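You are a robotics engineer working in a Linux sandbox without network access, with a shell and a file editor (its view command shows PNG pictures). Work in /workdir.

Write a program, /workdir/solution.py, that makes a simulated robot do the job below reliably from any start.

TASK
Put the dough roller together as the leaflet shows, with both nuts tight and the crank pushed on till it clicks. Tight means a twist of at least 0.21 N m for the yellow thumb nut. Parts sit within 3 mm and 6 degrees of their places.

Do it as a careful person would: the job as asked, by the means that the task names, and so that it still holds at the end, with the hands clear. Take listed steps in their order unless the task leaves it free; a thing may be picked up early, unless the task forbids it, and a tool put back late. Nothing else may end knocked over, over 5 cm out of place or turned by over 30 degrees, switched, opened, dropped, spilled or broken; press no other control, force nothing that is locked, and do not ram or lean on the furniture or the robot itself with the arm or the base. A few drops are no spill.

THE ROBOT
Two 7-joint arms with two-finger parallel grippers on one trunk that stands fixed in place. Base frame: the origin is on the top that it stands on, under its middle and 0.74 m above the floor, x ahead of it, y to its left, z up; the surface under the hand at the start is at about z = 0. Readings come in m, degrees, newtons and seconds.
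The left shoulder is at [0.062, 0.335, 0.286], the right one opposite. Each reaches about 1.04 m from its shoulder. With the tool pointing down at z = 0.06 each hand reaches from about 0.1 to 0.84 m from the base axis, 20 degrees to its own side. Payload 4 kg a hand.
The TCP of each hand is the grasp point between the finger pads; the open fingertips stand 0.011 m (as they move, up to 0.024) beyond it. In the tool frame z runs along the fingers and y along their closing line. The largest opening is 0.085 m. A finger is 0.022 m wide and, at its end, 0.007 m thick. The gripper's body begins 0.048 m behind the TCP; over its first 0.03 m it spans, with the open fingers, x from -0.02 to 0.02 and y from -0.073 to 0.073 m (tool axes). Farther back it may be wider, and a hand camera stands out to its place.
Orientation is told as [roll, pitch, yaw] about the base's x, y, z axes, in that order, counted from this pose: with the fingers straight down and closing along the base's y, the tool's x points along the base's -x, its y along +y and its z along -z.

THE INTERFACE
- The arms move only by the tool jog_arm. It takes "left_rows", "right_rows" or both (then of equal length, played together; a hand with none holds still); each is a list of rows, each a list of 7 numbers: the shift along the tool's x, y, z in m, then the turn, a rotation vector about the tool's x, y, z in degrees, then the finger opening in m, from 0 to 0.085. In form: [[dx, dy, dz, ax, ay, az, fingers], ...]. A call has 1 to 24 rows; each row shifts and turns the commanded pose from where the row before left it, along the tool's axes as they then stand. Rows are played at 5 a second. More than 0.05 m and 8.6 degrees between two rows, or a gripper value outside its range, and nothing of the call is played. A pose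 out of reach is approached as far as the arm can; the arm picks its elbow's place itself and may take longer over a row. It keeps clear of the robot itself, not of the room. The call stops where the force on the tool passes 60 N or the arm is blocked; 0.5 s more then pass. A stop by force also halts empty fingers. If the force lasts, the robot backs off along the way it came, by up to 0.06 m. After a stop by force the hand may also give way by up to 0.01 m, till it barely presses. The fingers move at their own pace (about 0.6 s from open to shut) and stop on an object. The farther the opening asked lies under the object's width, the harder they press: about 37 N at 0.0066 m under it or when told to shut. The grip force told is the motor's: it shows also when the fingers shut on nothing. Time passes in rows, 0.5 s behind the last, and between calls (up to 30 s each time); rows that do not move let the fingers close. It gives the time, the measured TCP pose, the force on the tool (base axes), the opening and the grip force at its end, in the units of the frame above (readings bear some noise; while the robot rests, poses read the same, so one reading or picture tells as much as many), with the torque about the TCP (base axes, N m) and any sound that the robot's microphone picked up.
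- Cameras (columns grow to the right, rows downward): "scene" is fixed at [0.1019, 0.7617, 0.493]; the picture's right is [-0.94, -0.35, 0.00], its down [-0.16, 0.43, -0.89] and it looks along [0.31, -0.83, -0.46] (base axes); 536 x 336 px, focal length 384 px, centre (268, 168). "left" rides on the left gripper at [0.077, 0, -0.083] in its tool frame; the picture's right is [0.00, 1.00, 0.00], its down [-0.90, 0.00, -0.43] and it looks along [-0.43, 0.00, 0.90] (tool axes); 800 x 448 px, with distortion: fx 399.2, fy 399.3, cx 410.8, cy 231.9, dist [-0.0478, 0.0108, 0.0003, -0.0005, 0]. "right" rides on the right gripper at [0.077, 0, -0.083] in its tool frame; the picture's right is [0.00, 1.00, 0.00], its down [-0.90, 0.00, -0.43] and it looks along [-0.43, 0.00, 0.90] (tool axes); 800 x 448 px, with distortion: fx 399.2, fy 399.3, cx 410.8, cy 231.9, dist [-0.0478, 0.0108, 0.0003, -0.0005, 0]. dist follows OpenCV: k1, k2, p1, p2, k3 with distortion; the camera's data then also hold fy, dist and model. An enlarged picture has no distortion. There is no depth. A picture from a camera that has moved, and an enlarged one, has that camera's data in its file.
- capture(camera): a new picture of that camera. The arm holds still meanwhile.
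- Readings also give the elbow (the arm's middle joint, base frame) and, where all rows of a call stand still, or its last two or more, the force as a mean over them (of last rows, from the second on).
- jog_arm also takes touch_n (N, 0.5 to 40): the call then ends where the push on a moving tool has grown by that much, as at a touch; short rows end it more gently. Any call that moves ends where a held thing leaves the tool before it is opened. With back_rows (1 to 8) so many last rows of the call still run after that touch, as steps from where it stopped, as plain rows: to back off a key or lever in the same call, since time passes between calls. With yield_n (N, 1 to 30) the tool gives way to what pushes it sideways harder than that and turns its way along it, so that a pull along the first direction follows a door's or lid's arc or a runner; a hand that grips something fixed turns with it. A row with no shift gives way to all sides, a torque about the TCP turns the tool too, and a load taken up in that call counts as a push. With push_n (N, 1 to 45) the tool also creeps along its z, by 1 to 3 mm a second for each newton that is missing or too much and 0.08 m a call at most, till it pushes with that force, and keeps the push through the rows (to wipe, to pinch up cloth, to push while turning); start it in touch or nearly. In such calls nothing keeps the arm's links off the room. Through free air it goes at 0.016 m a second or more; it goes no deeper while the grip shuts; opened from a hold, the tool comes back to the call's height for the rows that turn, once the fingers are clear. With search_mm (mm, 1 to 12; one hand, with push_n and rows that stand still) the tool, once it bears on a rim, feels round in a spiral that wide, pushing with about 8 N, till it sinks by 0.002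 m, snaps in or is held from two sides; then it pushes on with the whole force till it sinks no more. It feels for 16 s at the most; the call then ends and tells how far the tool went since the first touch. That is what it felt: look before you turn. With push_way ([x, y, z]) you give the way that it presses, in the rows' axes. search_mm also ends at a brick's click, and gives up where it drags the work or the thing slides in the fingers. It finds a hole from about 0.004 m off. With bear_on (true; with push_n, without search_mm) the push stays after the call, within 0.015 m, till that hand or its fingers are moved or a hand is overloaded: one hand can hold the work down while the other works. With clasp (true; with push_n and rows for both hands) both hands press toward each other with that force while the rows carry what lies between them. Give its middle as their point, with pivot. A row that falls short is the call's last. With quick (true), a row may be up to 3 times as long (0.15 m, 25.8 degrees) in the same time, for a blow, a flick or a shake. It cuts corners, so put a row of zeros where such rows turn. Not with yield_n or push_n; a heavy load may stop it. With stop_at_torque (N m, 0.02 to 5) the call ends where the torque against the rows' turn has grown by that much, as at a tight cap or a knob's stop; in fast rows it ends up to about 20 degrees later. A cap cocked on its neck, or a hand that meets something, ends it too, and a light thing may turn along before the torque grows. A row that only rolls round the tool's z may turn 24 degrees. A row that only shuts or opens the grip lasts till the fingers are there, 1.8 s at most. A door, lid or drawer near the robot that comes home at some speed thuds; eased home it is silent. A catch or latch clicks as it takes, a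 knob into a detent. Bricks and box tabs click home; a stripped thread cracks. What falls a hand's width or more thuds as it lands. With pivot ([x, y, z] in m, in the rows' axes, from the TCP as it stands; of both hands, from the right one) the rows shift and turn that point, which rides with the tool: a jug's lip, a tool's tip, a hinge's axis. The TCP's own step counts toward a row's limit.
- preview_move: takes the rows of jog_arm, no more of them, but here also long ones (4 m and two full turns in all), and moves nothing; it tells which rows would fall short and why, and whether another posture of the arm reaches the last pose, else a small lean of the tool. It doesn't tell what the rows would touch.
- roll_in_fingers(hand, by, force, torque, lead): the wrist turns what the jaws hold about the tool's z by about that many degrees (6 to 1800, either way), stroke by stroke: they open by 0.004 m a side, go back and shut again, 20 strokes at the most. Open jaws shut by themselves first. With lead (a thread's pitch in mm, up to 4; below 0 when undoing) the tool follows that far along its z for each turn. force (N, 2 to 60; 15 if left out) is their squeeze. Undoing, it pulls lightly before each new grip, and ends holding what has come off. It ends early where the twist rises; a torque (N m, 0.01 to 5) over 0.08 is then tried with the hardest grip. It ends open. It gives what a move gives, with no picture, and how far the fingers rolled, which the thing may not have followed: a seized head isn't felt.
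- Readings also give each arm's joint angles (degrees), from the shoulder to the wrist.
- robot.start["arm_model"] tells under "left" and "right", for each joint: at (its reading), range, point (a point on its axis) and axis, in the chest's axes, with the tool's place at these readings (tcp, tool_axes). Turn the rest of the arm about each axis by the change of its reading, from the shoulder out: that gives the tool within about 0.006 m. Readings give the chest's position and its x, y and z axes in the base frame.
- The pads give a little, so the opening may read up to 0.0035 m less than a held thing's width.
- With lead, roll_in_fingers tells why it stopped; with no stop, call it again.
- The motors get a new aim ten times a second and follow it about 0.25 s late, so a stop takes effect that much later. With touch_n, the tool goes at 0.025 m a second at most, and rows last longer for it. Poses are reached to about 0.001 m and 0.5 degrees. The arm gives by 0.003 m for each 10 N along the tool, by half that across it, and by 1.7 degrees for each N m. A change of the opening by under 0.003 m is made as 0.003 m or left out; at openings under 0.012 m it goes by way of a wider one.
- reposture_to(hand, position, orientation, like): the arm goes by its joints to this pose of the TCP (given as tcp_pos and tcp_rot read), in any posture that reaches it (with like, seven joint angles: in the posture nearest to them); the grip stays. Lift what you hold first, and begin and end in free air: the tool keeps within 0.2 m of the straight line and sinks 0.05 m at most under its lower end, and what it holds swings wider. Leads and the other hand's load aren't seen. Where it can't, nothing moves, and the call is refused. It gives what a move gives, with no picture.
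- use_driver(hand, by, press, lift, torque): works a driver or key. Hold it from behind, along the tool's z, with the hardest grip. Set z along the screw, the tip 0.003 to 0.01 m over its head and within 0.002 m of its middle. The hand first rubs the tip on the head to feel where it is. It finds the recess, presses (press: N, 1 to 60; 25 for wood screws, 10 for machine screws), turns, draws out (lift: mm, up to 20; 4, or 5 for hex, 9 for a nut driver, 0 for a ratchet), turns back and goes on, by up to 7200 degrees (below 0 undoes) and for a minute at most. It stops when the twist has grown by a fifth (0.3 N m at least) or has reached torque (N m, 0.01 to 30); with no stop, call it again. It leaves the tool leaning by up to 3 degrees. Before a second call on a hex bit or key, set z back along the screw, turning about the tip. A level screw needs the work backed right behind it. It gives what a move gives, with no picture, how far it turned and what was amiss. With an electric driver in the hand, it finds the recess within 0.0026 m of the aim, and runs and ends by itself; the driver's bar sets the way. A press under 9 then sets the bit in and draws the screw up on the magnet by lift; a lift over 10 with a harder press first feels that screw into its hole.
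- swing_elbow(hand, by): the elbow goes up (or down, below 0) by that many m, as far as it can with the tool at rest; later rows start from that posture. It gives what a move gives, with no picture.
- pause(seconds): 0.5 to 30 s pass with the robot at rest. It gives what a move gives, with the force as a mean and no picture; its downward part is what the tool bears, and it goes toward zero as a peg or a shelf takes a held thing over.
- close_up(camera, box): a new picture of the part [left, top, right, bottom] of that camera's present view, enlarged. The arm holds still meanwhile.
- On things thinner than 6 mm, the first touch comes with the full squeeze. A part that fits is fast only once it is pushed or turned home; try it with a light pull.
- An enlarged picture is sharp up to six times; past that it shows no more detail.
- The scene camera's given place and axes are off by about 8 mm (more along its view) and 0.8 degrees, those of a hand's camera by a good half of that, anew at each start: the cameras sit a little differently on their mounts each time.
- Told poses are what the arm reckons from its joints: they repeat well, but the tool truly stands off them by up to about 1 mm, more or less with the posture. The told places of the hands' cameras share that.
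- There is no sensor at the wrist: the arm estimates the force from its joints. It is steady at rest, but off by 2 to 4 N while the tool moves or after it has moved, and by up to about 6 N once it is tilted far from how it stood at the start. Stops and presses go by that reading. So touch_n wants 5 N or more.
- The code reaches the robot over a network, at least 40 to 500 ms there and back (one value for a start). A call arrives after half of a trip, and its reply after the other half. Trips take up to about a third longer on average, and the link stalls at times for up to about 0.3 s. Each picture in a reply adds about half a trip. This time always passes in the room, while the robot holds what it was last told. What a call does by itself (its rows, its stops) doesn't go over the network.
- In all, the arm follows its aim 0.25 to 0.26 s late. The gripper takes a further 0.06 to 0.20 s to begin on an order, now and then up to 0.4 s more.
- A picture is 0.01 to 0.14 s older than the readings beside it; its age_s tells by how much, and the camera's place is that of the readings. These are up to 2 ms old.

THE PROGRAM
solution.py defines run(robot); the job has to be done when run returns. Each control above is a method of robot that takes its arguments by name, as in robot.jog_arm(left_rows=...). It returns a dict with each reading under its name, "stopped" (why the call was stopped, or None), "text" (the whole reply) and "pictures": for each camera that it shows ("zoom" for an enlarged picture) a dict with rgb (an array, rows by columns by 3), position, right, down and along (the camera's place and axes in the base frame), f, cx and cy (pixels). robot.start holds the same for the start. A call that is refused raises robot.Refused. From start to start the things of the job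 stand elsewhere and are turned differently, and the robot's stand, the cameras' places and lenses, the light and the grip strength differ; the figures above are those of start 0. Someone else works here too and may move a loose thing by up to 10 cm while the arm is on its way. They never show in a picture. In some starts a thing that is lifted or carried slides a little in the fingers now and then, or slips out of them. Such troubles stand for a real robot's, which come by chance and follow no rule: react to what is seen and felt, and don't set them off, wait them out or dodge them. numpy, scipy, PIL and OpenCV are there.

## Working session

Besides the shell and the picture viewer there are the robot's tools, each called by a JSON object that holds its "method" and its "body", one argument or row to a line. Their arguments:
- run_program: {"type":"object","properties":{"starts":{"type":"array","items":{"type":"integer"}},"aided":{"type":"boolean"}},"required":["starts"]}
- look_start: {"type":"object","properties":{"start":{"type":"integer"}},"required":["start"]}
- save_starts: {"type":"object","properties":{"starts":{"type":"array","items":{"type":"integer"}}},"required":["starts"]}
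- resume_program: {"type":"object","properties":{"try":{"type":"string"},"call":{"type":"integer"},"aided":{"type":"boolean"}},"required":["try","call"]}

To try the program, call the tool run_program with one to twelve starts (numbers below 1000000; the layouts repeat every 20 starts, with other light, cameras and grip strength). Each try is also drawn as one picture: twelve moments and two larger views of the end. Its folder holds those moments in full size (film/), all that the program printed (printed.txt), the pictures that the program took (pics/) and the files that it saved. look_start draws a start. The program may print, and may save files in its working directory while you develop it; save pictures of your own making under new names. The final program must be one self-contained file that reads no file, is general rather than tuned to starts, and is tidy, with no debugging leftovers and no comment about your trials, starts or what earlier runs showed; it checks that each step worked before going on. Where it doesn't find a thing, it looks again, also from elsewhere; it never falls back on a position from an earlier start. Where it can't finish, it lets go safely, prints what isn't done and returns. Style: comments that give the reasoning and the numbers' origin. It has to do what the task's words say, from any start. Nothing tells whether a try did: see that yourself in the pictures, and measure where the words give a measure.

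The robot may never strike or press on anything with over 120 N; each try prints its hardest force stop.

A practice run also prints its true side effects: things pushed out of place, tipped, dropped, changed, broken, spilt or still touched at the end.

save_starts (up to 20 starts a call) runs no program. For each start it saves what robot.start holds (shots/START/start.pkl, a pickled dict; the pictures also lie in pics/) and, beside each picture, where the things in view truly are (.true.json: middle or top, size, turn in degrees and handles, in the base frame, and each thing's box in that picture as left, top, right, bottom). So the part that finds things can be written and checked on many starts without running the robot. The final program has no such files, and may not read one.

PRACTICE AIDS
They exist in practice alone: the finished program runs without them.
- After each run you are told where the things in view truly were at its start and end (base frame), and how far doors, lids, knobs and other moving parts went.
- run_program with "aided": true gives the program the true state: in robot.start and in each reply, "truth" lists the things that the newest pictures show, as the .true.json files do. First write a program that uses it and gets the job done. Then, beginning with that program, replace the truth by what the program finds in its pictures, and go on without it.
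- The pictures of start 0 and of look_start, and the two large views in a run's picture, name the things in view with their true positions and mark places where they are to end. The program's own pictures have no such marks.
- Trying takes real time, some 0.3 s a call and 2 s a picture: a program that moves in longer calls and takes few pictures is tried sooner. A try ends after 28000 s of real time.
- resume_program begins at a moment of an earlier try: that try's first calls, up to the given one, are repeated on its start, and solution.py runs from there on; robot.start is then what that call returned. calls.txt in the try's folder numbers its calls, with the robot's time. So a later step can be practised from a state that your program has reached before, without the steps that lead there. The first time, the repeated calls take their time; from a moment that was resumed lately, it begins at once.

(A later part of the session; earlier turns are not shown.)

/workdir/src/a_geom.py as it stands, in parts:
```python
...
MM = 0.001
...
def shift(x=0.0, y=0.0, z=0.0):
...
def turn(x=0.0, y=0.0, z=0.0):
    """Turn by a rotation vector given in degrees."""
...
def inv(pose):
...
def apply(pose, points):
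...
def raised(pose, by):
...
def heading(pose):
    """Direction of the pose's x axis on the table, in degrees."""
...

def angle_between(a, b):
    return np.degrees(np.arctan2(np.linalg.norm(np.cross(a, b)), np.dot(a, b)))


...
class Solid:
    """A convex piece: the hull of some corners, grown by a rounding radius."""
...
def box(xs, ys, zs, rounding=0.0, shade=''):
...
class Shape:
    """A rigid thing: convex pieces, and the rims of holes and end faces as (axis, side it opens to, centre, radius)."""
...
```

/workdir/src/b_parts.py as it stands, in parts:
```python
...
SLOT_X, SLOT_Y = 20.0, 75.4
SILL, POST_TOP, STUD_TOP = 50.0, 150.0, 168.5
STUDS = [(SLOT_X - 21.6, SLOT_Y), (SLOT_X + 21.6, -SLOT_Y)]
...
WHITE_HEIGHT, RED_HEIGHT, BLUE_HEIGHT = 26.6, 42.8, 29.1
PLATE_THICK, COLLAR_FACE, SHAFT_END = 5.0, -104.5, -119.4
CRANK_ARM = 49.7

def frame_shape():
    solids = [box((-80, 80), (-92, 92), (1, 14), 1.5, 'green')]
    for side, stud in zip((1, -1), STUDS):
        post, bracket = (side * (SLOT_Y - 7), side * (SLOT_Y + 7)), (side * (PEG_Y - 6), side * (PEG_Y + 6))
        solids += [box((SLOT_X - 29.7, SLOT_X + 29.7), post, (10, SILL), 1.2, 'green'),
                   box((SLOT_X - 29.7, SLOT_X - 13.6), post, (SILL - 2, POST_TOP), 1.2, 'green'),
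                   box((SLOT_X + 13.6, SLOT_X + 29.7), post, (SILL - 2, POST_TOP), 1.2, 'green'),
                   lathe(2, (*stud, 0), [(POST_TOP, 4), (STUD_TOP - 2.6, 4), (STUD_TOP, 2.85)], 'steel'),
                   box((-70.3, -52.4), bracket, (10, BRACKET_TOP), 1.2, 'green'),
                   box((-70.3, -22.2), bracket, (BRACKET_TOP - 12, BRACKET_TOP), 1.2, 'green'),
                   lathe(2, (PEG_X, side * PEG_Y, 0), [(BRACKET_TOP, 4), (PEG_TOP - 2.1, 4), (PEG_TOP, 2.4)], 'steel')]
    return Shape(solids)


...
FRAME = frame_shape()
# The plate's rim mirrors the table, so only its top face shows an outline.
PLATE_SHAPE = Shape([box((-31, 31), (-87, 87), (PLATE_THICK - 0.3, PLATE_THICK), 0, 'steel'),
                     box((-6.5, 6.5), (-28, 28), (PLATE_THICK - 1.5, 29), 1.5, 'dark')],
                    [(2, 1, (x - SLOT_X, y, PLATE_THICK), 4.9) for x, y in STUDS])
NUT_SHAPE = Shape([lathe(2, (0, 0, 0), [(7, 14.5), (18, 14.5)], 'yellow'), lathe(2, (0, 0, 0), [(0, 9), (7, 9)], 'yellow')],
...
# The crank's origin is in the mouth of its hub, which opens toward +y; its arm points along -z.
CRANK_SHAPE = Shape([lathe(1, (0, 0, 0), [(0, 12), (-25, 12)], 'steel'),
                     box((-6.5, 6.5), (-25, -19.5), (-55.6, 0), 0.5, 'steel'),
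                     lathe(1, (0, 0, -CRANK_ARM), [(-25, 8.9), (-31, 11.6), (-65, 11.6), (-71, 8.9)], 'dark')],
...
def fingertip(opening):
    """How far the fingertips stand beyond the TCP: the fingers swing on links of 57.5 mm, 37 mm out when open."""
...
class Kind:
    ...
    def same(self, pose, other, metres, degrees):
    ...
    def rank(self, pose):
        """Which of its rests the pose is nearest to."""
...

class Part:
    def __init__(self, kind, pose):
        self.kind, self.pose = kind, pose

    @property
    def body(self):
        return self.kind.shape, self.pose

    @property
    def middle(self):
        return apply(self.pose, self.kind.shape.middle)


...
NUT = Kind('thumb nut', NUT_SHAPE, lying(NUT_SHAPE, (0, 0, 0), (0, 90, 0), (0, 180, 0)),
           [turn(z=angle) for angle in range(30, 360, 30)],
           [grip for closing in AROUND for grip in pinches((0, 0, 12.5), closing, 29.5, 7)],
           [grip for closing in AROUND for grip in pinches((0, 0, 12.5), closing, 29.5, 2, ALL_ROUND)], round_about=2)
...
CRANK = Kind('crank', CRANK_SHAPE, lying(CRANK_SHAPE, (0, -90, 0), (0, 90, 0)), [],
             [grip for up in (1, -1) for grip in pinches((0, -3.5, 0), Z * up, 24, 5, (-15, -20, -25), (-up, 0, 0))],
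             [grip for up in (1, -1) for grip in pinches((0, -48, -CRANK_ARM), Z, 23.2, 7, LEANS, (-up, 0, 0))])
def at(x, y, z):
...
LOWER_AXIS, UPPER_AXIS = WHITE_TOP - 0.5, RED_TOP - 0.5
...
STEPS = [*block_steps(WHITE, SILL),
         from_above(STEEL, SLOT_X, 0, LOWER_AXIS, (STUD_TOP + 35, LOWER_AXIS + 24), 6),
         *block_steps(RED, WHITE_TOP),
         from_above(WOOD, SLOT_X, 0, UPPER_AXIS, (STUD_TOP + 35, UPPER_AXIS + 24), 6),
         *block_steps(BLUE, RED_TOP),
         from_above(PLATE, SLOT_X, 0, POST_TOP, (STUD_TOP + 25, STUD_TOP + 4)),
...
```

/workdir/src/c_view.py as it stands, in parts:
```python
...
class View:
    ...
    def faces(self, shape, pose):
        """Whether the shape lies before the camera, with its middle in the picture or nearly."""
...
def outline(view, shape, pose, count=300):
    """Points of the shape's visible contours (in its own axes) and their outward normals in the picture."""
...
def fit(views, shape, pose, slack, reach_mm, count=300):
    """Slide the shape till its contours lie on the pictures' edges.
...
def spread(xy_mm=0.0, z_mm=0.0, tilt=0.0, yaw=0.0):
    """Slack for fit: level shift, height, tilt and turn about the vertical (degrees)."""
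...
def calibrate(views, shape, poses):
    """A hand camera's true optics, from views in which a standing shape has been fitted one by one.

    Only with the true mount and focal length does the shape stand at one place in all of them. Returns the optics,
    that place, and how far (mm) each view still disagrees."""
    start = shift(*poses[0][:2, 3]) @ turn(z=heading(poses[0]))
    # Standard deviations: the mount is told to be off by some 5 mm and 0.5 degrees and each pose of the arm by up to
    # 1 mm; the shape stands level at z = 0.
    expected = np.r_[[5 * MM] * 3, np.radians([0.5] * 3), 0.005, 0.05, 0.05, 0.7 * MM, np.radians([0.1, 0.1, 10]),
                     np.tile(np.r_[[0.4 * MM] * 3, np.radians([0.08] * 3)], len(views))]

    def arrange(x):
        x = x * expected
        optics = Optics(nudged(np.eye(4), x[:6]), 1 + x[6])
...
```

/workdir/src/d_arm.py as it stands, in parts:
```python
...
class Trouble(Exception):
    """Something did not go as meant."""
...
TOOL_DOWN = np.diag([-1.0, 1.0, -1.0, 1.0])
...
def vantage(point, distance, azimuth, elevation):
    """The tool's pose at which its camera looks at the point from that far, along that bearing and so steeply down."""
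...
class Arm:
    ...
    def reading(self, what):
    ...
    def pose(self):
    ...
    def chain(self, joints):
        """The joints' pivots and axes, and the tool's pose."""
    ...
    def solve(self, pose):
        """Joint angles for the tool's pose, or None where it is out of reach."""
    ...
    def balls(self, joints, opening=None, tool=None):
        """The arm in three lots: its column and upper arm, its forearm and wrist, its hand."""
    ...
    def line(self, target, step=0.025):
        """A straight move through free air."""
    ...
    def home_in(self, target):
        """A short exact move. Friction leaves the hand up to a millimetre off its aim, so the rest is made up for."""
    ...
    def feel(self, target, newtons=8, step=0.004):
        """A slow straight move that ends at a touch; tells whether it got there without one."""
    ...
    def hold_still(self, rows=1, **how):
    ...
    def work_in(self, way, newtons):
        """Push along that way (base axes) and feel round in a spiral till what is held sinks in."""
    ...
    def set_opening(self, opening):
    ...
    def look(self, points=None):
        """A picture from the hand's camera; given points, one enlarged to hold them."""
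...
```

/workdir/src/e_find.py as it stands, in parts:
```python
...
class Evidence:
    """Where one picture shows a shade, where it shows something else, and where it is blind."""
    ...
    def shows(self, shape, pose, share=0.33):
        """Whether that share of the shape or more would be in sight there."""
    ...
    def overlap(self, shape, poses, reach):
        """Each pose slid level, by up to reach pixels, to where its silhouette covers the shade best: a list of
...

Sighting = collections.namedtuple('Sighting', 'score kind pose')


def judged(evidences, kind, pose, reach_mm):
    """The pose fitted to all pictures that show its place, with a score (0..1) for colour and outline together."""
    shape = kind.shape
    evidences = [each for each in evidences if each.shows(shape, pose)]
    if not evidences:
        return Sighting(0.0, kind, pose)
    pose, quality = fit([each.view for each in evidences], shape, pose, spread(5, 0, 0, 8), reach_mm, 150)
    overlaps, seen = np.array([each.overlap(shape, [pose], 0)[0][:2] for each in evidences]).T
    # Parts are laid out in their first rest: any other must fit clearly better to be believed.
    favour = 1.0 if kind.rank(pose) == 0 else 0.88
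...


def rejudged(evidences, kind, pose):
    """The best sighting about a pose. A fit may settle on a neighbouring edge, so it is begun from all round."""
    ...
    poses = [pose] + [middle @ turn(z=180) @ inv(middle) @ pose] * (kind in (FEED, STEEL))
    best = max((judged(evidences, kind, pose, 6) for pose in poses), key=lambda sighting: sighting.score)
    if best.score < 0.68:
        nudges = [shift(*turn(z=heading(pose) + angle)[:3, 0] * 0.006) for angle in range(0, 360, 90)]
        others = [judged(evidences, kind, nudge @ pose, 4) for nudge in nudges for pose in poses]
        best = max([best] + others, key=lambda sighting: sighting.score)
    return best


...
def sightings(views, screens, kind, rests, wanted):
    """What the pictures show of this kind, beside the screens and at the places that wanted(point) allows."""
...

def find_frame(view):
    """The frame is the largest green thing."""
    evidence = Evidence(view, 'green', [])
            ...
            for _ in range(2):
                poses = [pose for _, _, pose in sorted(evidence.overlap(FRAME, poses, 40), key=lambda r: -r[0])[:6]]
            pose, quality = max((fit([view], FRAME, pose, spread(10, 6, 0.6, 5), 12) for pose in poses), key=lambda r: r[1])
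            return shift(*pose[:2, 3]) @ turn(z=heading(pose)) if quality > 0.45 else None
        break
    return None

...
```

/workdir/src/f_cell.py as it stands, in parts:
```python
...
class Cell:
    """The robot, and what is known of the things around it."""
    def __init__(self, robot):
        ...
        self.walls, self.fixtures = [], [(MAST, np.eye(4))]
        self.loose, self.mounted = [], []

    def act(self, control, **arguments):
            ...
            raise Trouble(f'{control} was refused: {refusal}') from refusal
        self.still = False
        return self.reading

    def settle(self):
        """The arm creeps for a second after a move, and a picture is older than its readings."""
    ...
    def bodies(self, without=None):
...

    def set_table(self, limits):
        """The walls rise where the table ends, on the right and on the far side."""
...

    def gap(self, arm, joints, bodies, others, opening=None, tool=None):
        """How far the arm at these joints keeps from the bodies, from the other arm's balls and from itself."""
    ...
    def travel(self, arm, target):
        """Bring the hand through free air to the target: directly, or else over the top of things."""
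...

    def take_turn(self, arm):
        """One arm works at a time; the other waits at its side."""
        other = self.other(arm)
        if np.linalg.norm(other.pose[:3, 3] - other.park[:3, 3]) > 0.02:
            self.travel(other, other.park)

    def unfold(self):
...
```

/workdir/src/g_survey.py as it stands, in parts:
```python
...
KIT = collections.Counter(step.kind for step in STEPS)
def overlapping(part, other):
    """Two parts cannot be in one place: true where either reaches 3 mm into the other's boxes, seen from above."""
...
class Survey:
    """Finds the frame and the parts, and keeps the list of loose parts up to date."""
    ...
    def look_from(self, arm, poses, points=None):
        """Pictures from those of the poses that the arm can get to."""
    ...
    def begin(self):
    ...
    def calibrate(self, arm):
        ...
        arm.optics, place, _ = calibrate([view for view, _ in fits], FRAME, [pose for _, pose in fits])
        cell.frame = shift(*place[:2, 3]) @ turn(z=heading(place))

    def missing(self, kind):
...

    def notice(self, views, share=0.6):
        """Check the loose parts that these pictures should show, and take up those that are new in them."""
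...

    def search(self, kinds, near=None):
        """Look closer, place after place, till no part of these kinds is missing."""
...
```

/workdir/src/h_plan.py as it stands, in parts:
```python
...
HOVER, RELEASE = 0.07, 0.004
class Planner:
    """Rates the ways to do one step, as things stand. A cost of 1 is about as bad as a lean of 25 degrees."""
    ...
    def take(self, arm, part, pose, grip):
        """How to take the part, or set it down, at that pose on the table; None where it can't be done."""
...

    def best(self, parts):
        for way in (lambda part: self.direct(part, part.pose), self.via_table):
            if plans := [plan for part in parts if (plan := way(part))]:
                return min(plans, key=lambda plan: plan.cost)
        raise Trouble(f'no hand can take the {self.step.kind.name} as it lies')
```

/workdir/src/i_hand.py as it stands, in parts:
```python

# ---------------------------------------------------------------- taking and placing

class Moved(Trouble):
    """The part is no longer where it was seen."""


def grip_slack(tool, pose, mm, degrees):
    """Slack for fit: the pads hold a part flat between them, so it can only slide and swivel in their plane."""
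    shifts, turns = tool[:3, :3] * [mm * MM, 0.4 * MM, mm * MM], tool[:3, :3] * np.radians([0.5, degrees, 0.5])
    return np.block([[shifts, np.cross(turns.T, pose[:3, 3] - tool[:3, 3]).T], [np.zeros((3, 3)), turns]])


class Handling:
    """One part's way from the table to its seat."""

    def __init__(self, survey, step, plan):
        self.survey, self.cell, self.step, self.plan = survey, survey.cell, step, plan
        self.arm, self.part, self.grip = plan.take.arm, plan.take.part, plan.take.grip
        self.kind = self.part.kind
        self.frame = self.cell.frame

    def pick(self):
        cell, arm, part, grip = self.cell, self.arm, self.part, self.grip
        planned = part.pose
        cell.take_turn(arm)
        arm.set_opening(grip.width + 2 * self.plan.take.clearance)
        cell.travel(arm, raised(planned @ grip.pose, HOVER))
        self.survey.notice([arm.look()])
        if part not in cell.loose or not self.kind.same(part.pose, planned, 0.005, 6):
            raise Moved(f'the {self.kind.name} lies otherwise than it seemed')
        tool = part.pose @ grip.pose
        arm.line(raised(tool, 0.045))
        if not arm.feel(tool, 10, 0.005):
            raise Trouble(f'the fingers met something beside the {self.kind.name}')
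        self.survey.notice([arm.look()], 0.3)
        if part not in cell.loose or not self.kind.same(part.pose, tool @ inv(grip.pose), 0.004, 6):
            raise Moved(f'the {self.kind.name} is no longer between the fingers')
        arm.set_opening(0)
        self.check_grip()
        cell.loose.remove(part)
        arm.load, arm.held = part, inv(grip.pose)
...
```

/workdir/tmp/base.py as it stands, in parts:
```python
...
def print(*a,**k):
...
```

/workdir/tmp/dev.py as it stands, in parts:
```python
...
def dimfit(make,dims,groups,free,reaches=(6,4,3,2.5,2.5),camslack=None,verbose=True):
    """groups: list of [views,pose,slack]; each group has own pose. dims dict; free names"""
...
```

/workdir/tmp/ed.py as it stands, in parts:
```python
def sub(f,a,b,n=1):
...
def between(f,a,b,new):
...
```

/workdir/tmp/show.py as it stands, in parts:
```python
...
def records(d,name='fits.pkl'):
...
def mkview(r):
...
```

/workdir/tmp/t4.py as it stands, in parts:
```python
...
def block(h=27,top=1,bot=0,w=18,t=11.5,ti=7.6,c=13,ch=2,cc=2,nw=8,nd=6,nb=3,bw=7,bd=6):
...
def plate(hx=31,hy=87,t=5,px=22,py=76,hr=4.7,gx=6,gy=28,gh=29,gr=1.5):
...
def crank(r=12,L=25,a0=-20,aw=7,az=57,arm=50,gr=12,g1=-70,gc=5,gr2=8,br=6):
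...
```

View /workdir/tmp/a.png

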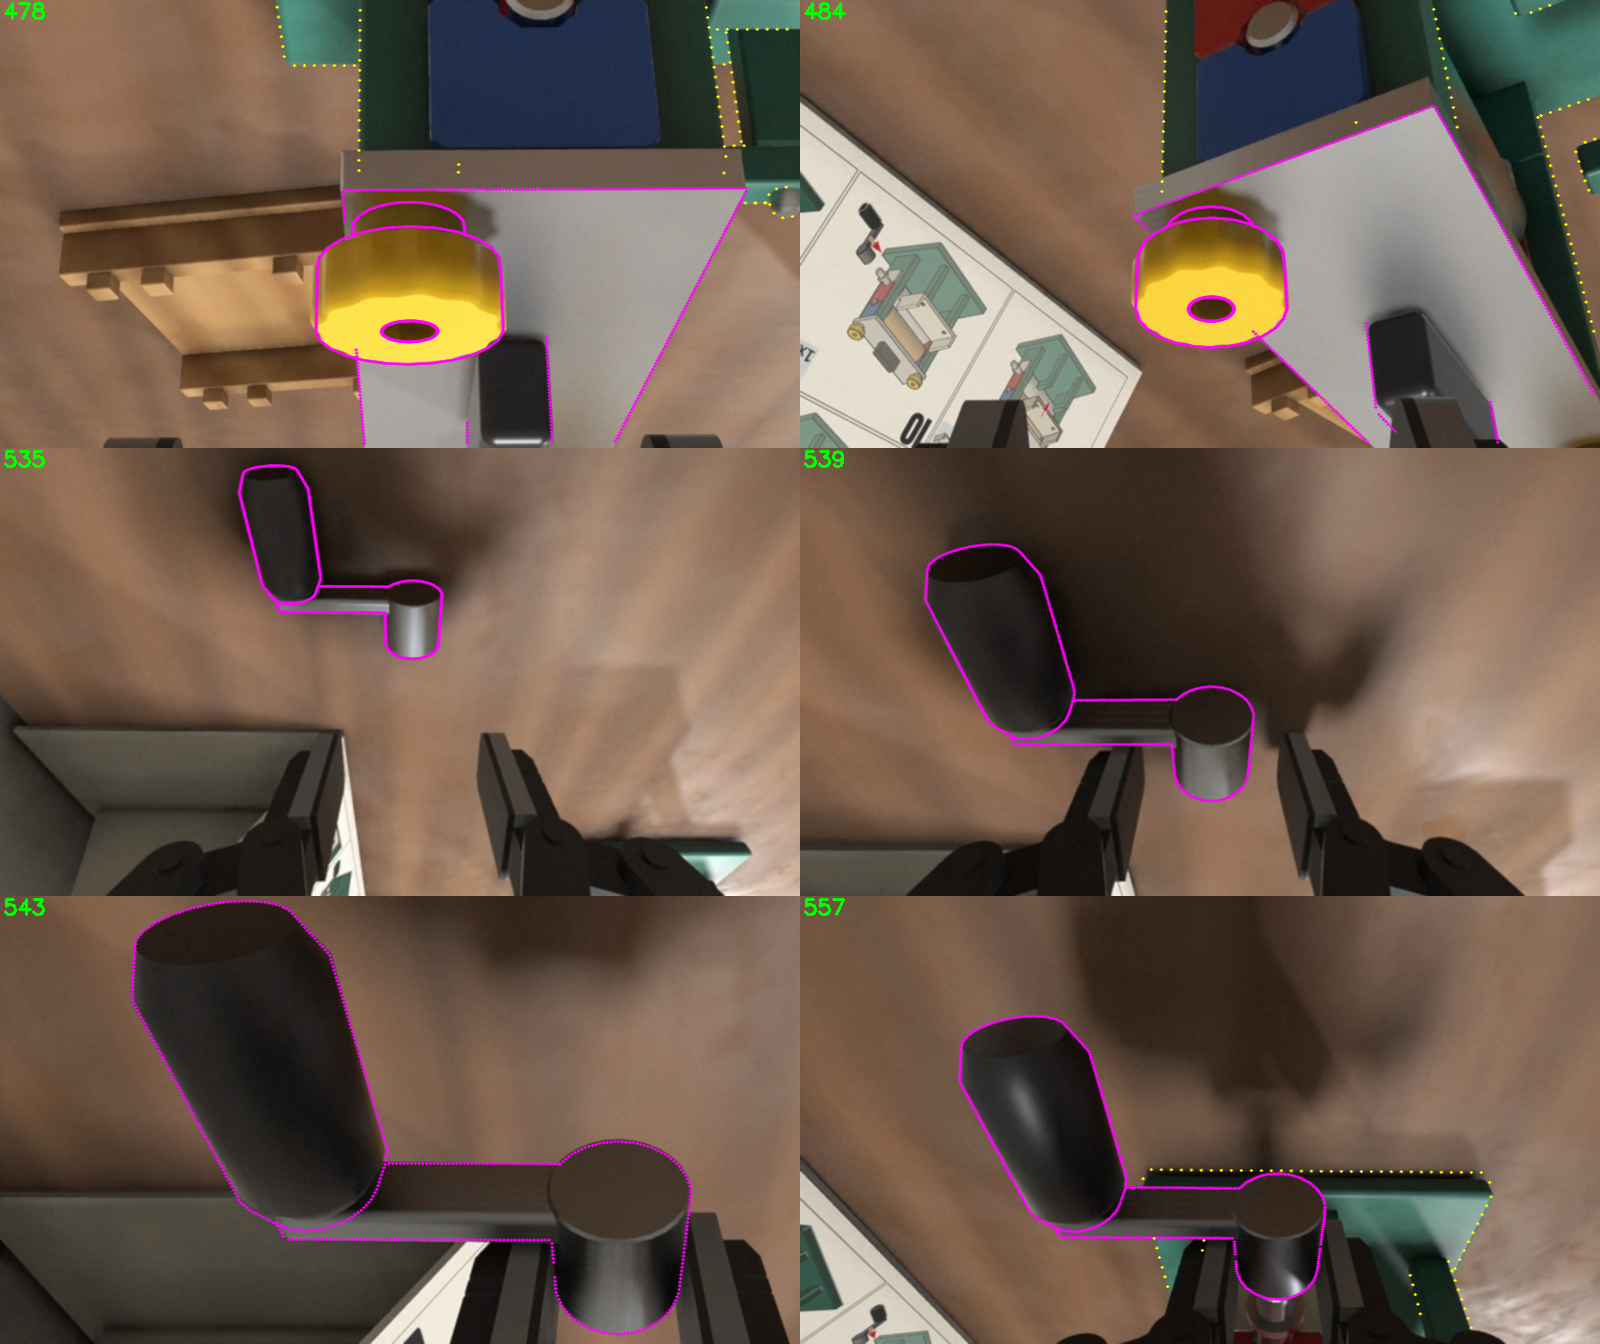

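```bash
cd /workdir && cat > tmp/t20.py <<'E'
from show import *
def make(t,hx,hy,top,gx,gy,sx,sy,r):
    return Shape([box((-hx,hx),(-hy,hy),(t-.3,t),0,'steel'),box((-gx,gx),(-gy,gy),(t-1.5,top),1.5,'dark')],[(2,1,(-s*sx,s*sy,t),r) for s in(1,-1)])
groups=[]
for d in sorted(glob.glob('runs/01[12]_start*')):
    R=records(d)
    # table views close to the plate
    vs=[];T=None
    for r in R:
        if r['tag']=='notice':
            for a,b in r['bodies']:
                if a=='top plate':
                    v=mkview(r)
                    if v.faces(PLATE_SHAPE,b) and np.linalg.norm(v.pose[:3,3]-b[:3,3])<.26:
                        if T is not None and np.linalg.norm(T[:3,3]-b[:3,3])>.005: vs=[]
                        vs.append(v);T=b
    if len(vs)>1: groups.append([vs,T,spread(3,.3,0,2)]);print(d,len(vs))
d0=dict(t=6.5,hx=31,hy=87,top=29.5,gx=6.5,gy=28,sx=21.6,sy=75.4,r=4.9)
dimfit(make,d0,groups,list(d0))
R=[r for r in records('runs/014_start12') if r['n'] in(478,481,484) and r['tag']=='top plate']
g2=[[[mkview(r) for r in R],raised(R[0]['bodies'][0][1],-.002),spread(3,.05,0,2)]];g2[0][1][2,3]=.150
dimfit(make,d0,g2,['t','hx','hy','top','gx','gy'])
dimfit(make,d0,groups+g2,list(d0))
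E
python3 tmp/t20.py
```

```text
runs/012_start12 2
{'t': (7.75, 0.32), 'hx': (31.07, 0.05), 'hy': (87.92, 0.19), 'top': (29.71, 0.35), 'gx': (6.77, 0.03), 'gy': (27.13, 0.33), 'sx': (21.58, 0.05), 'sy': (75.4, 0.13), 'r': (5.13, 0.02)} q [0.9  0.88]
{'t': (7.02, 0.06), 'hx': (31.05, 0.01), 'hy': (87.69, 0.21), 'top': (28.17, 0.2), 'gx': (6.66, 0.06), 'gy': (27.66, 0.29)} q [0.53 0.46 0.71]
{'t': (7.02, 0.05), 'hx': (31.04, 0.01), 'hy': (87.56, 0.13), 'top': (28.67, 0.13), 'gx': (6.76, 0.02), 'gy': (27.42, 0.16), 'sx': (21.55, 0.04), 'sy': (75.52, 0.1), 'r': (5.12, 0.02)} q [0.9  0.88 0.6  0.54 0.58]
```

```bash
cd /workdir && mkdir -p bak/ctx4a && cp src/*.py bak/ctx4a/ && python3 - <<'E'
import sys;sys.path.insert(0,'tmp')
from ed import *
# ---- parts
sub('src/b_parts.py','PLATE_THICK, COLLAR_FACE, SHAFT_END = 5.0, -104.5, -119.4\nCRANK_ARM = 49.7','PLATE_THICK, HANDLE_TOP, COLLAR_FACE, SHAFT_END = 7.0, 29.0, -104.5, -119.4\nCRANK_ARM, HUB_LENGTH = 49.7, 25.0')
sub('src/b_parts.py','SILL, POST_TOP, STUD_TOP = 50.0, 150.0, 168.5','FOOT_TOP, SILL, POST_TOP, STUD_TOP = 14.0, 50.0, 150.0, 168.5')
sub('src/b_parts.py','(-92, 92), (1, 14), 1.5','(-92, 92), (1, FOOT_TOP), 1.5')
sub('src/b_parts.py',"box((-31, 31), (-87, 87),","box((-31, 31), (-87.5, 87.5),")
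sub('src/b_parts.py',"box((-6.5, 6.5), (-28, 28), (PLATE_THICK - 1.5, 29), 1.5, 'dark')","box((-6.8, 6.8), (-27.5, 27.5), (PLATE_THICK - 1.5, HANDLE_TOP), 1.5, 'dark')")
sub('src/b_parts.py',"PLATE_THICK), 4.9)","PLATE_THICK), 5.1)")
sub('src/b_parts.py',"[(0, 12), (-25, 12)], 'steel'),\n                     box((-6.5, 6.5), (-25, -19.5)","[(0, 12), (-HUB_LENGTH, 12)], 'steel'),\n                     box((-6.5, 6.5), (-HUB_LENGTH, -19.5)")
sub('src/b_parts.py','''class Part:
    def __init__(self, kind, pose):
        self.kind, self.pose = kind, pose
''','''class Part:
    """One part and where it is; doubtful while it is not sure which way up it lies."""

    def __init__(self, kind, pose, doubtful=False):
        self.kind, self.pose, self.doubtful = kind, pose, doubtful
''')
sub('src/a_geom.py','''def angle_between''','''def levelled(pose):
    """The pose stood squarely on the table."""
    return shift(*pose[:2, 3]) @ turn(z=heading(pose))


def cube(middle, half):
    return middle + half * np.array(list(itertools.product((-1, 1), repeat=3)))


def angle_between''')
sub('src/c_view.py',"start = shift(*poses[0][:2, 3]) @ turn(z=heading(poses[0]))","start = levelled(poses[0])")
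# ---- finding
sub('src/e_find.py',"Sighting = collections.namedtuple('Sighting', 'score kind pose')","# score (0..1) is for colour and outline together, sharpness for the outline alone.\nSighting = collections.namedtuple('Sighting', 'score sharpness kind pose')")
between('src/e_find.py','def judged(','def rejudged','''def judged(evidences, kind, pose, reach_mm, slack=spread(5, 0, 0, 8)):
    """The pose fitted to all pictures that show its place."""
    shape = kind.shape
    evidences = [each for each in evidences if each.shows(shape, pose)]
    if not evidences:
        return Sighting(0.0, 0.0, kind, pose)
    pose, sharpness = fit([each.view for each in evidences], shape, pose, slack, reach_mm, 150)
    overlaps, seen = np.array([each.overlap(shape, [pose], 0)[0][:2] for each in evidences]).T
    return Sighting(np.average(overlaps, weights=seen ** 2 + 1e-6) * np.sqrt(sharpness * seen.max()), sharpness, kind, pose)


def best_of(sightings):
    return max(sightings, key=lambda sighting: sighting.score)


def confirms(sighting):
    """Whether a part is where it is expected. Steel mirrors its surroundings, so a clear outline will do."""
    return sighting.score > 0.25 or sighting.sharpness > 0.55


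''')
sub('src/e_find.py',"best = max((judged(evidences, kind, pose, 6) for pose in poses), key=lambda sighting: sighting.score)","best = best_of(judged(evidences, kind, pose, 6) for pose in poses)")
sub('src/e_find.py','''        others = [judged(evidences, kind, nudge @ pose, 4) for nudge in nudges for pose in poses]
        best = max([best] + others, key=lambda sighting: sighting.score)''','''        best = best_of([best] + [judged(evidences, kind, nudge @ pose, 4) for nudge in nudges for pose in poses])''')
sub('src/e_find.py','''def find_frame(view):
    """The frame is the largest green thing."""''','''def find_frame(view, shape=FRAME):
    """The frame is the largest green thing; shape includes what has been mounted on it."""''')
sub('src/e_find.py',"sorted(evidence.overlap(FRAME, poses, 40)","sorted(evidence.overlap(shape, poses, 40)")
sub('src/e_find.py',"max((fit([view], FRAME, pose, spread(10, 6, 0.6, 5), 12)","max((fit([view], shape, pose, spread(10, 6, 0.6, 5), 12)")
sub('src/e_find.py',"return shift(*pose[:2, 3]) @ turn(z=heading(pose)) if quality","return levelled(pose) if quality")
# ---- cell
sub('src/f_cell.py',"        self.loose, self.mounted = [], []\n","        self.loose, self.mounted, self.sounds = [], [], []\n")
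sub('src/f_cell.py',"        self.still = False\n        return self.reading","        self.still = False\n        if self.reading.get('heard'):\n            self.sounds.append(str(self.reading['heard']))\n        return self.reading")
sub('src/f_cell.py','''    def set_table(self''','''    def move_frame(self, pose):
        for part in self.mounted:
            part.pose = levelled(pose) @ inv(self.frame) @ part.pose
        self.frame = levelled(pose)

    def assembly(self):
        """The frame with all that has been mounted, as one shape."""
        return Shape(FRAME.solids + [Solid(apply(inv(self.frame) @ part.pose, solid.corners) / MM, solid.rounding / MM, solid.shade)
                                     for part in self.mounted for solid in part.kind.shape.solids])

    def set_table(self''')
sub('src/f_cell.py','''    def gap(self, arm, joints''','''    def over_foot(self, point):
        return np.all(np.abs(apply(inv(self.frame), point)[:2]) < FRAME.half[:2])

    def gap(self, arm, joints''')
sub('src/f_cell.py','''    def take_turn(self, arm):
        """One arm works at a time; the other waits at its side."""
        other = self.other(arm)
        if np.linalg.norm(other.pose[:3, 3] - other.park[:3, 3]) > 0.02:
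            self.travel(other, other.park)
''','''    def send_home(self, arm):
        if np.linalg.norm(arm.pose[:3, 3] - arm.park[:3, 3]) > 0.02:
            self.travel(arm, arm.park)

    def take_turn(self, arm):
        """One arm works at a time; the other waits at its side."""
        self.send_home(self.other(arm))
''')
# ---- survey
sub('src/g_survey.py',"        cell.frame = shift(*place[:2, 3]) @ turn(z=heading(place))\n","""        cell.move_frame(place)

    def check_frame(self):
        \"\"\"Find the frame anew, in case it has been moved.\"\"\"
        cell = self.cell
        for arm in cell.arms[::-1]:
            for view in self.look_from(arm, [vantage(cell.frame[:3, 3], 0.5, azimuth, 80) for azimuth in (180, 120, 240)]):
                if (pose := find_frame(view, cell.assembly())) is not None:
                    return cell.move_frame(pose)
        raise Trouble('the frame is not to be seen')
""")
between('src/g_survey.py','    def notice(','    def search(','''    def notice(self, views, target=None):
        """Check the loose parts that these pictures should show, and take up those that are new in them.

        The target is checked even if the fingers hide most of it."""
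        cell, confirmed = self.cell, []
        for part in list(cell.loose):
            evidences = [Evidence(view, part.kind.shade, cell.bodies(part)) for view in views if view.faces(*part.body)]
            if any(evidence.shows(*part.body, 0.33 if part is target else 0.6) for evidence in evidences):
                if confirms(sighting := rejudged(evidences, part.kind, part.pose)):
                    part.pose = sighting.pose
                    confirmed.append(part)
                else:
                    cell.loose.remove(part)
        found = [sighting for kind in KIT if self.missing(kind) or any(part.kind is kind for part in cell.loose)
                 for sighting in self.sight(views, kind, cell.on_table)]
        for score, _, kind, pose in sorted(found, key=lambda sighting: -sighting.score):
            new = Part(kind, pose, kind in self.upset)
            if any(overlapping(new, part) for part in cell.loose):
                continue
            if not self.missing(kind):
                # One more than the kit has: then one that is out of sight has been moved here, by 10 cm at the most.
                moved = [part for part in cell.loose if part.kind is kind and part not in confirmed
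                         and np.linalg.norm(part.middle - new.middle) < 0.12]
                if score < 0.5 or not moved:
                    continue
                cell.loose.remove(moved[0])
            cell.loose.append(new)
            confirmed.append(new)

    def sight(self, views, kind, wanted):
        cell = self.cell
        if kind not in self.upset:
            return sightings(views, cell.bodies(), kind, kind.rests[:1], wanted)
        on_foot = [raised(rest, FOOT_TOP * MM) for rest in kind.rests]
        return (sightings(views, cell.bodies(), kind, kind.rests, wanted)
                + sightings(views, cell.bodies(), kind, on_foot, lambda spot: wanted(spot) and cell.over_foot(spot)))

    def examine(self, part):
        """Settle which way up a part lies, with enlarged pictures from three sides."""
        cell, kind, middle = self.cell, part.kind, part.middle
        views = []
        for arm in sorted(cell.arms, key=lambda arm: -arm.side * middle[1]):
            poses = [vantage(middle, 0.22 + kind.shape.radius, azimuth, 58) for azimuth in (180, 90, 270, 135, 225, 45, 315, 0)]
            views += itertools.islice(self.look_from(arm, poses, cube(middle, kind.shape.radius + 0.015)), 3 - len(views))
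        cell.loose.remove(part)
        self.upset.add(kind)
        if found := self.sight(views, kind, lambda spot: np.linalg.norm((spot - middle)[:2]) < kind.shape.radius + 0.02):
            cell.loose.append(Part(kind, best_of(found).pose))

    def parts(self, kind, near=None):
        """The loose parts of a kind, after a search for any that is missing."""
        for _ in range(3):
            self.search([kind], near)
            doubtful = [part for part in self.cell.loose if part.kind is kind and part.doubtful]
            for part in doubtful:
                self.examine(part)
            if not doubtful or not self.missing(kind):
                break
        return [part for part in self.cell.loose if part.kind is kind]

''')
sub('src/h_plan.py','''    def best(self, parts):
''','''    def best(self, parts):
        if not parts:
            raise Trouble(f'the {self.step.kind.name} is nowhere to be seen')
''')
open('/workdir/src/i_hand.py','w').write('''

# ---------------------------------------------------------------- taking and placing

class Moved(Trouble):
    """The part is no longer where it was seen."""


def grip_slack(tool, pose, mm, degrees):
    """Slack for fit: the pads hold a part flat between them, so it can only slide and swivel in their plane."""
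    shifts, turns = tool[:3, :3] * [mm * MM, 0.4 * MM, mm * MM], tool[:3, :3] * np.radians([0.5, degrees, 0.5])
    return np.block([[shifts, np.cross(turns.T, pose[:3, 3] - tool[:3, 3]).T], [np.zeros((3, 3)), turns]])


class Handling:
    """One part's way from the table to its seat, for the parts that are simply lowered into it."""

    def __init__(self, survey, step, plan):
        self.survey, self.cell, self.step, self.plan = survey, survey.cell, step, plan
        self.arm, self.part, self.grip = plan.take.arm, plan.take.part, plan.take.grip
        self.kind = self.part.kind
        # The frame as this arm and its camera reckon it.
        self.frame = self.cell.frame
        # The poses by which the hand gets back to free air, the nearest last.
        self.way_out = []
        # Whether the part has been brought to the frame, and whether the hand has felt it go home there.
        self.brought = self.felt_home = False

    def carry_out(self):
        """Tells whether the part is mounted; if not, it has been laid ready for another grip."""
        self.pick()
        if self.plan.goal is None:
            self.set_down(self.plan.table_pose)
            return False
        self.approach()
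        self.seat()
        self.withdraw()
        if not self.verify():
            raise Trouble(f'the {self.kind.name} is not in its seat')
        return True

    def recover(self):
        """After a trouble: free the hand and bring it clear. Tells whether the part is mounted after all."""
        arm = self.arm
        if arm.load and not self.holding():
            self.survey.upset.add(self.kind)
            arm.load = None
        if not arm.load:
            arm.set_opening(max(arm.order, arm.opening + 2 * RELEASE, self.grip.width + 2 * RELEASE))
        self.withdraw()
        if arm.load:
            self.set_down(self.part.pose)
        if not self.brought:
            return False
        self.survey.check_frame()
        return self.part not in self.cell.loose and self.verify()

    # ---- on the table

    def enter(self, tool, newtons=10, step=0.005):
        """Go on among things, by feel, and remember the way back. Tells whether nothing was touched."""
        self.way_out.append(self.arm.pose)
        return self.arm.feel(tool, newtons, step)

    def withdraw(self):
        while self.way_out:
            self.arm.line(self.way_out.pop(), 0.012)

    def pick(self):
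        cell, arm, part, grip = self.cell, self.arm, self.part, self.grip
        planned = part.pose
        cell.take_turn(arm)
        arm.set_opening(grip.width + 2 * self.plan.take.clearance)
        cell.travel(arm, raised(planned @ grip.pose, HOVER))
        self.survey.notice([arm.look()], part)
        if part not in cell.loose or not self.kind.same(part.pose, planned, 0.005, 6):
            raise Moved(f'the {self.kind.name} lies otherwise than it seemed')
        tool = part.pose @ grip.pose
        self.way_out = [raised(tool, HOVER + 0.01)]
        arm.line(raised(tool, 0.045))
        if not arm.feel(tool, 10, 0.005):
            part.doubtful = True
            raise Trouble(f'the fingers met something beside the {self.kind.name}')
        self.survey.notice([arm.look()], part)
        if part not in cell.loose or not self.kind.same(part.pose, tool @ inv(grip.pose), 0.004, 6):
            raise Moved(f'the {self.kind.name} is no longer between the fingers')
        cell.loose.remove(part)
        self.close()
        self.withdraw()
        self.see_load(arm.look(apply(arm.pose @ arm.held, self.kind.shape.corners)))

    def close(self):
        self.arm.set_opening(0)
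        self.arm.load, self.arm.held = self.part, inv(self.grip.pose)
        self.check_grip()

    def holding(self):
        # The pads give by up to 3.5 mm.
        return -0.0045 < self.arm.opening - self.grip.width < 0.002

    def check_grip(self):
        if not self.holding():
            raise Trouble(f'the {self.kind.name} is not between the fingers')

    def let_go(self):
        self.arm.set_opening(self.grip.width + 2 * RELEASE)
        self.arm.load = None

    def see_load(self, view):
        """Measure how the part sits in the fingers. It may have slid down, so the fit is begun lower as well."""
        self.check_grip()
        arm, tool = self.arm, self.arm.pose
        view.screens = self.cell.bodies()
        starts = [raised(tool @ arm.held, -slid) for slid in (0, 0.005, 0.01)]
        fits = [fit([view], self.kind.shape, start, grip_slack(tool, start, 2.5, 3), 4) for start in starts]
        best = max(fits, key=lambda found: found[1])
        arm.held = inv(tool) @ (best if best[1] > fits[0][1] + 0.05 else fits[0])[0]

    def set_down(self, pose):
        arm, part = self.arm, self.part
        self.cell.travel(arm, raised(pose @ inv(arm.held), HOVER))
        self.see_load(arm.look(apply(arm.pose @ arm.held, self.kind.shape.corners)))
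        tool = pose @ inv(arm.held)
        self.way_out = [raised(tool, HOVER)]
        arm.line(raised(tool, 0.03))
        arm.feel(raised(tool, -0.002), 7, 0.003)
        self.check_grip()
        self.let_go()
        part.pose, part.doubtful = pose, self.kind.rank(pose) != self.kind.rank(part.pose)
        self.cell.loose.append(part)
        self.withdraw()
        self.survey.notice([arm.look()], part)

    # ---- at the frame

    def see_both(self):
        """The part and the frame in one picture, so that the camera's and the arm's errors are the same for both."""
        arm = self.arm
        corners = apply(arm.pose @ arm.held, self.kind.shape.corners)
        view = arm.look(np.vstack([corners + [x, y, z] for x in (-0.02, 0.02) for y in (-0.02, 0.02) for z in (0, -0.03)]))
        self.see_load(view)
        if not self.see_frame(view):
            self.see_frame(arm.look())

    def see_frame(self, view):
        """Tells whether the picture holds enough of the frame's outline to go by."""
        view.screens = [part.body for part in self.cell.mounted] + [(self.kind.shape, self.arm.pose @ self.arm.held)]
        if len(outline(view, FRAME, self.frame)[0]) < 25:
            return False
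        frame, quality = fit([view], FRAME, self.frame, spread(2, 0.7, 0.1, 0.3), 4)
        if quality < 0.3:
            raise Trouble('the frame is not where it was')
        self.frame = frame
        return True

    def tool_for(self, offset_mm):
        return self.frame @ at(*offset_mm) @ self.plan.goal @ inv(self.arm.held)

    def off_seat(self):
        """How far (mm, frame's axes) the held part is from its seat."""
        return ((inv(self.frame) @ self.arm.pose @ self.arm.held)[:3, 3] - self.plan.goal[:3, 3]) / MM

    def approach(self):
        first, *others = self.step.waypoints
        self.cell.travel(self.arm, self.tool_for(first))
        self.brought = True
        self.see_both()
        self.arm.line(self.tool_for(first), 0.01)
        for waypoint in others:
            if not self.enter(self.tool_for(waypoint)):
                raise Trouble(f'the {self.kind.name} did not get to its seat')
            self.see_both()
            self.arm.home_in(self.tool_for(waypoint))

    def insert(self, offset_mm, way, short_mm):
        """Bring the part along that way (frame's axes) to this offset, or so much short of its seat at least.

        The clearances are about as small as the arm's errors, so it may catch on a rim and need feeling in."""
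        def arrived():
            self.check_grip()
            return -self.off_seat() @ way < short_mm

        self.way_out.append(self.arm.pose)
        for _ in range(3):
            self.arm.feel(self.tool_for(offset_mm), 9)
            if arrived():
                return
            self.arm.work_in(self.frame[:3, :3] @ way, 10)
            if arrived():
                return
        raise Trouble(f'the {self.kind.name} stuck on its way in')

    def seat(self):
        slide = self.plan.slide / MM
        self.insert((0, 0, slide or -2), -Z, slide + 2.5)
        self.let_go()
        self.felt_home = True

    # ---- checking

    def likely_poses(self):
        """Where the part may be, in the frame's axes: in its seat, or stuck above it."""
        return [at(0, 0, z) @ self.plan.goal for z in np.arange(0, self.step.waypoints[-1][2], 7)]

    def inspect(self):
        """The part's pose in the frame's axes, as pictures from the side show it, or None."""
        cell, kind, goal = self.cell, self.kind, self.plan.goal
        middle = apply(cell.frame @ goal, kind.shape.middle)
        facing = heading(cell.frame) - 90 * (np.sign(goal[1, 3]) or self.arm.side)
        poses = [vantage(middle, 0.22 + kind.shape.radius, facing + swing, elevation)
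                 for elevation in (40, 55) for swing in (30, -30, 0, 60, -60)]
        window = cube(middle, kind.shape.radius + 0.025)
        views = itertools.chain(*(self.survey.look_from(arm, poses, window) for arm in (self.arm, cell.other(self.arm))))
        for view in itertools.islice(views, 3):
            view.screens = [part.body for part in cell.mounted] + [(kind.shape, cell.frame @ goal)]
            frame, quality = fit([view], FRAME, cell.frame, spread(3, 0.7, 0.1, 0.7), 8)
            if quality > 0.4:
                cell.move_frame(frame)
                evidences = [Evidence(view, kind.shade, cell.bodies())]
                found = [judged(evidences, kind, frame @ pose, 5, spread(2, 3, 2, 2)) for pose in self.likely_poses()]
                best = max(found, key=lambda sighting: sighting.score + sighting.sharpness)
                if best.score + best.sharpness > 0.85:
                    return inv(frame) @ best.pose
        return None

    def in_place(self, pose):
        return self.kind.same(pose, self.plan.goal, 0.003, 6)

    def verify(self):
        """Tells whether the part is mounted; one that is seen short of its seat is taken again and seated."""
        for again in (True, True, False):
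            pose = self.inspect()
            if pose is None or self.in_place(pose) or not again:
                break
            self.reseat(pose)
        if pose is None and not self.felt_home:
            self.survey.upset.add(self.kind)
            return False
        self.part.pose = self.cell.frame @ self.plan.goal
        self.cell.mounted.append(self.part)
        return True

    def reseat(self, pose):
        cell, arm = self.cell, self.arm
        self.frame, self.felt_home = cell.frame, False
        tool = cell.frame @ pose @ self.grip.pose
        cell.take_turn(arm)
        arm.set_opening(self.grip.width + 2 * RELEASE)
        cell.travel(arm, self.frame @ at(*self.step.waypoints[0]) @ self.plan.goal @ self.grip.pose)
        if not (self.enter(tool @ shift(z=-0.03)) and self.enter(tool)):
            raise Trouble(f'the fingers do not get at the {self.kind.name}')
        self.close()
        self.seat()
        self.withdraw()


class Screwing(Handling):
    """A thumb nut: M8, so 1.25 mm a turn. The thread takes it 7.5 mm above the plate."""

    PITCH, THREAD = 1.25, 7.5

    def roll(self, degrees, torque):
        """Tells whether the twist rose to the torque."""
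        arm = self.arm
        reply = self.cell.act('roll_in_fingers', hand=arm.name, by=degrees, lead=self.PITCH, torque=torque)
        arm.order = arm.opening
        self.way_out = [raised(arm.pose, 0.05)]
        return 'twist' in (reply['stopped'] or '')

    def seat(self):
        self.insert((0, 0, 0), -Z, self.THREAD + 2)
        self.arm.load = None
        # It runs down with some 0.05 N m, in six turns.
        if not any(self.roll(720, 0.15) for _ in range(4)):
            raise Trouble('the nut does not come down on the plate')
        # Above some 0.4 N m the pads slip on the knob, which does no harm; a second try proves what it holds.
        self.roll(40, 0.35)
        if not any(self.roll(20, torque) for torque in (0.27, 0.23)):
            raise Trouble('the nut does not hold the twist asked for')
        self.felt_home = True

    def in_place(self, pose):
        return self.felt_home and super().in_place(pose)


class Cranking(Handling):
    """The crank is slid on by its hub, let go, and pushed home with the fingertips while the other hand holds the
    frame down: in the grip it would slip, and the frame slides at less than the click may take."""

    def clicked(self):
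        return any('snap' in sound or 'click' in sound for sound in self.cell.sounds)

    def hub_tool(self, along_mm, lift=0.0):
        """The tool's pose at the hub's grip, moved along the shaft and drawn back along the fingers."""
        return self.frame @ at(0, along_mm, 0) @ self.plan.goal @ self.grip.pose @ shift(z=-lift)

    def seat(self):
        cell, arm = self.cell, self.arm
        cell.sounds.clear()
        self.insert((0, 1, 0), Y, 5)
        self.let_go()
        self.way_out = [self.hub_tool(0, 0.035)]
        self.withdraw()
        helper = cell.other(arm)
        try:
            self.hold_down(helper)
            self.push_home()
        finally:
            if np.linalg.norm(helper.pose[:3, 3] - helper.park[:3, 3]) > 0.02:
                helper.line(raised(helper.pose, 0.05), 0.012)
        self.felt_home = True
        self.draw_back()

    def hold_down(self, helper):
        """Press on the top plate's handle with shut fingers, leaning away from the crank."""
        cell = self.cell
        others = np.vstack([np.vstack(self.arm.balls(joints)) for along in (0, -45) for lift in (0, 0.035)
                            if (joints := self.arm.solve(self.hub_tool(along, lift))) is not None])
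        rated = []
        for lean, yaw in itertools.product((0, 15, 30), range(0, 360, 45)):
            tool = (self.frame @ at(SLOT_X, 12, POST_TOP + HANDLE_TOP) @ turn(x=-lean) @ turn(z=yaw) @ TOOL_DOWN
                    @ shift(z=-fingertip(0)))
            if helper.solve(tool) is not None and (joints := helper.solve(raised(tool, 0.04))) is not None:
                gap = cell.gap(helper, joints, cell.bodies(), others, 0.0)
                rated.append((min(gap, 0.02) - lean / 10000, tool))
        merit, tool = max(rated, key=lambda found: found[0], default=(0, None))
        if merit > 0.005:
            helper.set_opening(0)
            cell.travel(helper, raised(tool, 0.04))
            helper.feel(raised(tool, -0.006), 7)
            helper.hold_still(4, push_n=25, push_way=(-Z @ helper.pose[:3, :3]).tolist(), bear_on=True)

    def push_home(self):
        arm = self.arm
        # The fingers' flank is 8 mm ahead of the hub's mouth when they grip it.
        touching = -HUB_LENGTH - 8
        arm.line(self.hub_tool(touching - 10, 0.035))
        arm.set_opening(0)
        if not self.enter(self.hub_tool(touching - 10)):
            raise Trouble('the fingers do not get behind the crank')
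        self.enter(self.hub_tool(touching + 6), 8, 0.002)
        start = arm.pose
        for newtons in (14, 21, 28, 36, 45):
            # Without this limit a frame that slides would be pushed along the table.
            if self.clicked() or np.linalg.norm(arm.pose[:3, 3] - start[:3, 3]) > 0.02:
                break
            arm.hold_still(5, push_n=newtons, push_way=(self.frame[:3, 1] @ arm.pose[:3, :3]).tolist())
        self.withdraw()
        if not self.clicked():
            raise Trouble('the crank did not click')

    def draw_back(self):
        """The push has moved the roller to the end of its play. Drawing it back also shows that the crank is fast."""
        arm = self.arm
        pose = self.inspect()
        if pose is None:
            return
        self.frame, along = self.cell.frame, (pose[1, 3] - self.plan.goal[1, 3]) / MM
        self.cell.take_turn(arm)
        arm.set_opening(self.grip.width + 2 * RELEASE)
        self.cell.travel(arm, self.hub_tool(along, 0.035))
        if self.enter(self.hub_tool(along)):
            arm.set_opening(0)
            arm.feel(shift(*self.frame[:3, 1] * -along * MM) @ arm.pose, 6, 0.001)
            self.let_go()
        self.withdraw()

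    def likely_poses(self):
        """Once let go, it swings down by its own weight."""
        return [at(SLOT_X, COLLAR_FACE + along, LOWER_AXIS) @ turn(y=angle) for along in (0, -7) for angle in range(-90, 91, 10)]

    def in_place(self, pose):
        return self.felt_home and np.linalg.norm(pose[:3, 3] - self.plan.goal[:3, 3]) < 0.004
''')
open('/workdir/src/j_job.py','w').write('''

# ---------------------------------------------------------------- the job

TRIES = 12


def mount(survey, step):
    """Do one step of the leaflet, starting afresh after each trouble."""
    cell, failures, handling = survey.cell, collections.Counter(), None
    for _ in range(TRIES):
        try:
            # A part that has been lost is first looked for where the hand was.
            near = handling and handling.arm.pose[:3, 3]
            if handling and handling.recover():
                return
            handling = None
            parts = survey.parts(step.kind, near)
            plan = Planner(cell, step, failures).best(parts)
            handling = {NUT: Screwing, CRANK: Cranking}.get(step.kind, Handling)(survey, step, plan)
            if handling.carry_out():
                return
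            handling = None
        except Trouble as trouble:
            print(f'Trouble: {trouble}.')
            if handling and not isinstance(trouble, Moved):
                failures[handling.arm, id(handling.grip)] += 1
    if not (handling and handling.recover()):
        raise Trouble(f'the {step.kind.name} could not be mounted')


def clear_hands(cell):
    for arm in cell.arms:
        try:
            cell.send_home(arm)
        except Trouble as trouble:
            print(f'Trouble: {trouble}.')


def run(robot):
    cell, done = Cell(robot), 0
    try:
        survey = Survey(cell)
        survey.begin()
        for step in STEPS:
            mount(survey, step)
            done += 1
        print('The dough roller is put together.')
    except Trouble as trouble:
        print(f'Stopped: {trouble}. Not mounted:', ', '.join(step.kind.name for step in STEPS[done:]))
    clear_hands(cell)
''')
E
cat tmp/t10.py
```

```text
# planner feasibility on the 20 true layouts
from data import *
from lay import truth
class R:
    Refused=Exception
def mkcell(s,tr):
    r=R();r.start=pickle.load(open(f'shots/{s}/start.pkl','rb'));c=Cell(r)
    T={t['name']:t for t in tr};F=T['dough roller frame']['centre'];c.frame=shift(*F[:2])
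    c.set_table(np.array([[-.08,F[1]-.65],[F[0]+.42,F[1]+.64]]))
    L=T['leaflet'];c.fixtures.append((LEAFLET,shift(*L['centre'][:2])@turn(z=L['yaw']+90)@shift(-.096,0,.003)@turn(y=LEAFLET_LEAN)))
    c.loose=[Part(KIND[t['name']],truepose(t)) for t in tr if t['name'] in KIND]
    ro=[p.pose for p in c.loose if p.kind in(STEEL,WOOD)]
    c.fixtures.append((ROLLER_REST,shift(*(ro[0][:2,3]+ro[1][:2,3])/2)@turn(z=heading(ro[0]))))
    return c
def fulltruth(s):
    for d in DIRS:
        if int(d.split('start')[1])%20==s: return pickle.load(open(d+'/truth.pkl','rb'))
    return truth(s)
if __name__=='__main__':
  for s in map(int,sys.argv[1:]) if len(sys.argv)>1 else range(20):
    c=mkcell(s,fulltruth(s));out=[];t0=time.time()
    for st in STEPS:
        parts=[p for p in c.loose if p.kind is st.kind];o=st.kind.name[:2]+':'
        try:
          while parts:
            p=Planner(c,st,collections.Counter()).best(parts);t=p.take
            if p.goal is None:
                o+=f'[{t.part.middle[:2].round(2)}{t.arm.name[0]}{t.cost:.1f}/t{tilt_of(t.part.pose@t.grip.pose):.0f}>{p.table_pose[:2,3].round(2)}]';t.part.pose=p.table_pose;continue
            T=c.frame@p.goal@t.grip.pose
            o+=f'{t.arm.name[0]}{p.cost:.0f}'+(f'/d{p.slide*1000:.0f}' if st.kind is STEEL else '');c.loose.remove(t.part);break
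        except Trouble:
            o+=f'NONE{parts[0].middle[:2].round(2)}';c.loose.remove(parts[0])
        out.append(o)
        c.mounted.append(Part(st.kind,c.frame@st.goals[0]))
    print(s,' '.join(out),round(time.time()-t0))
```

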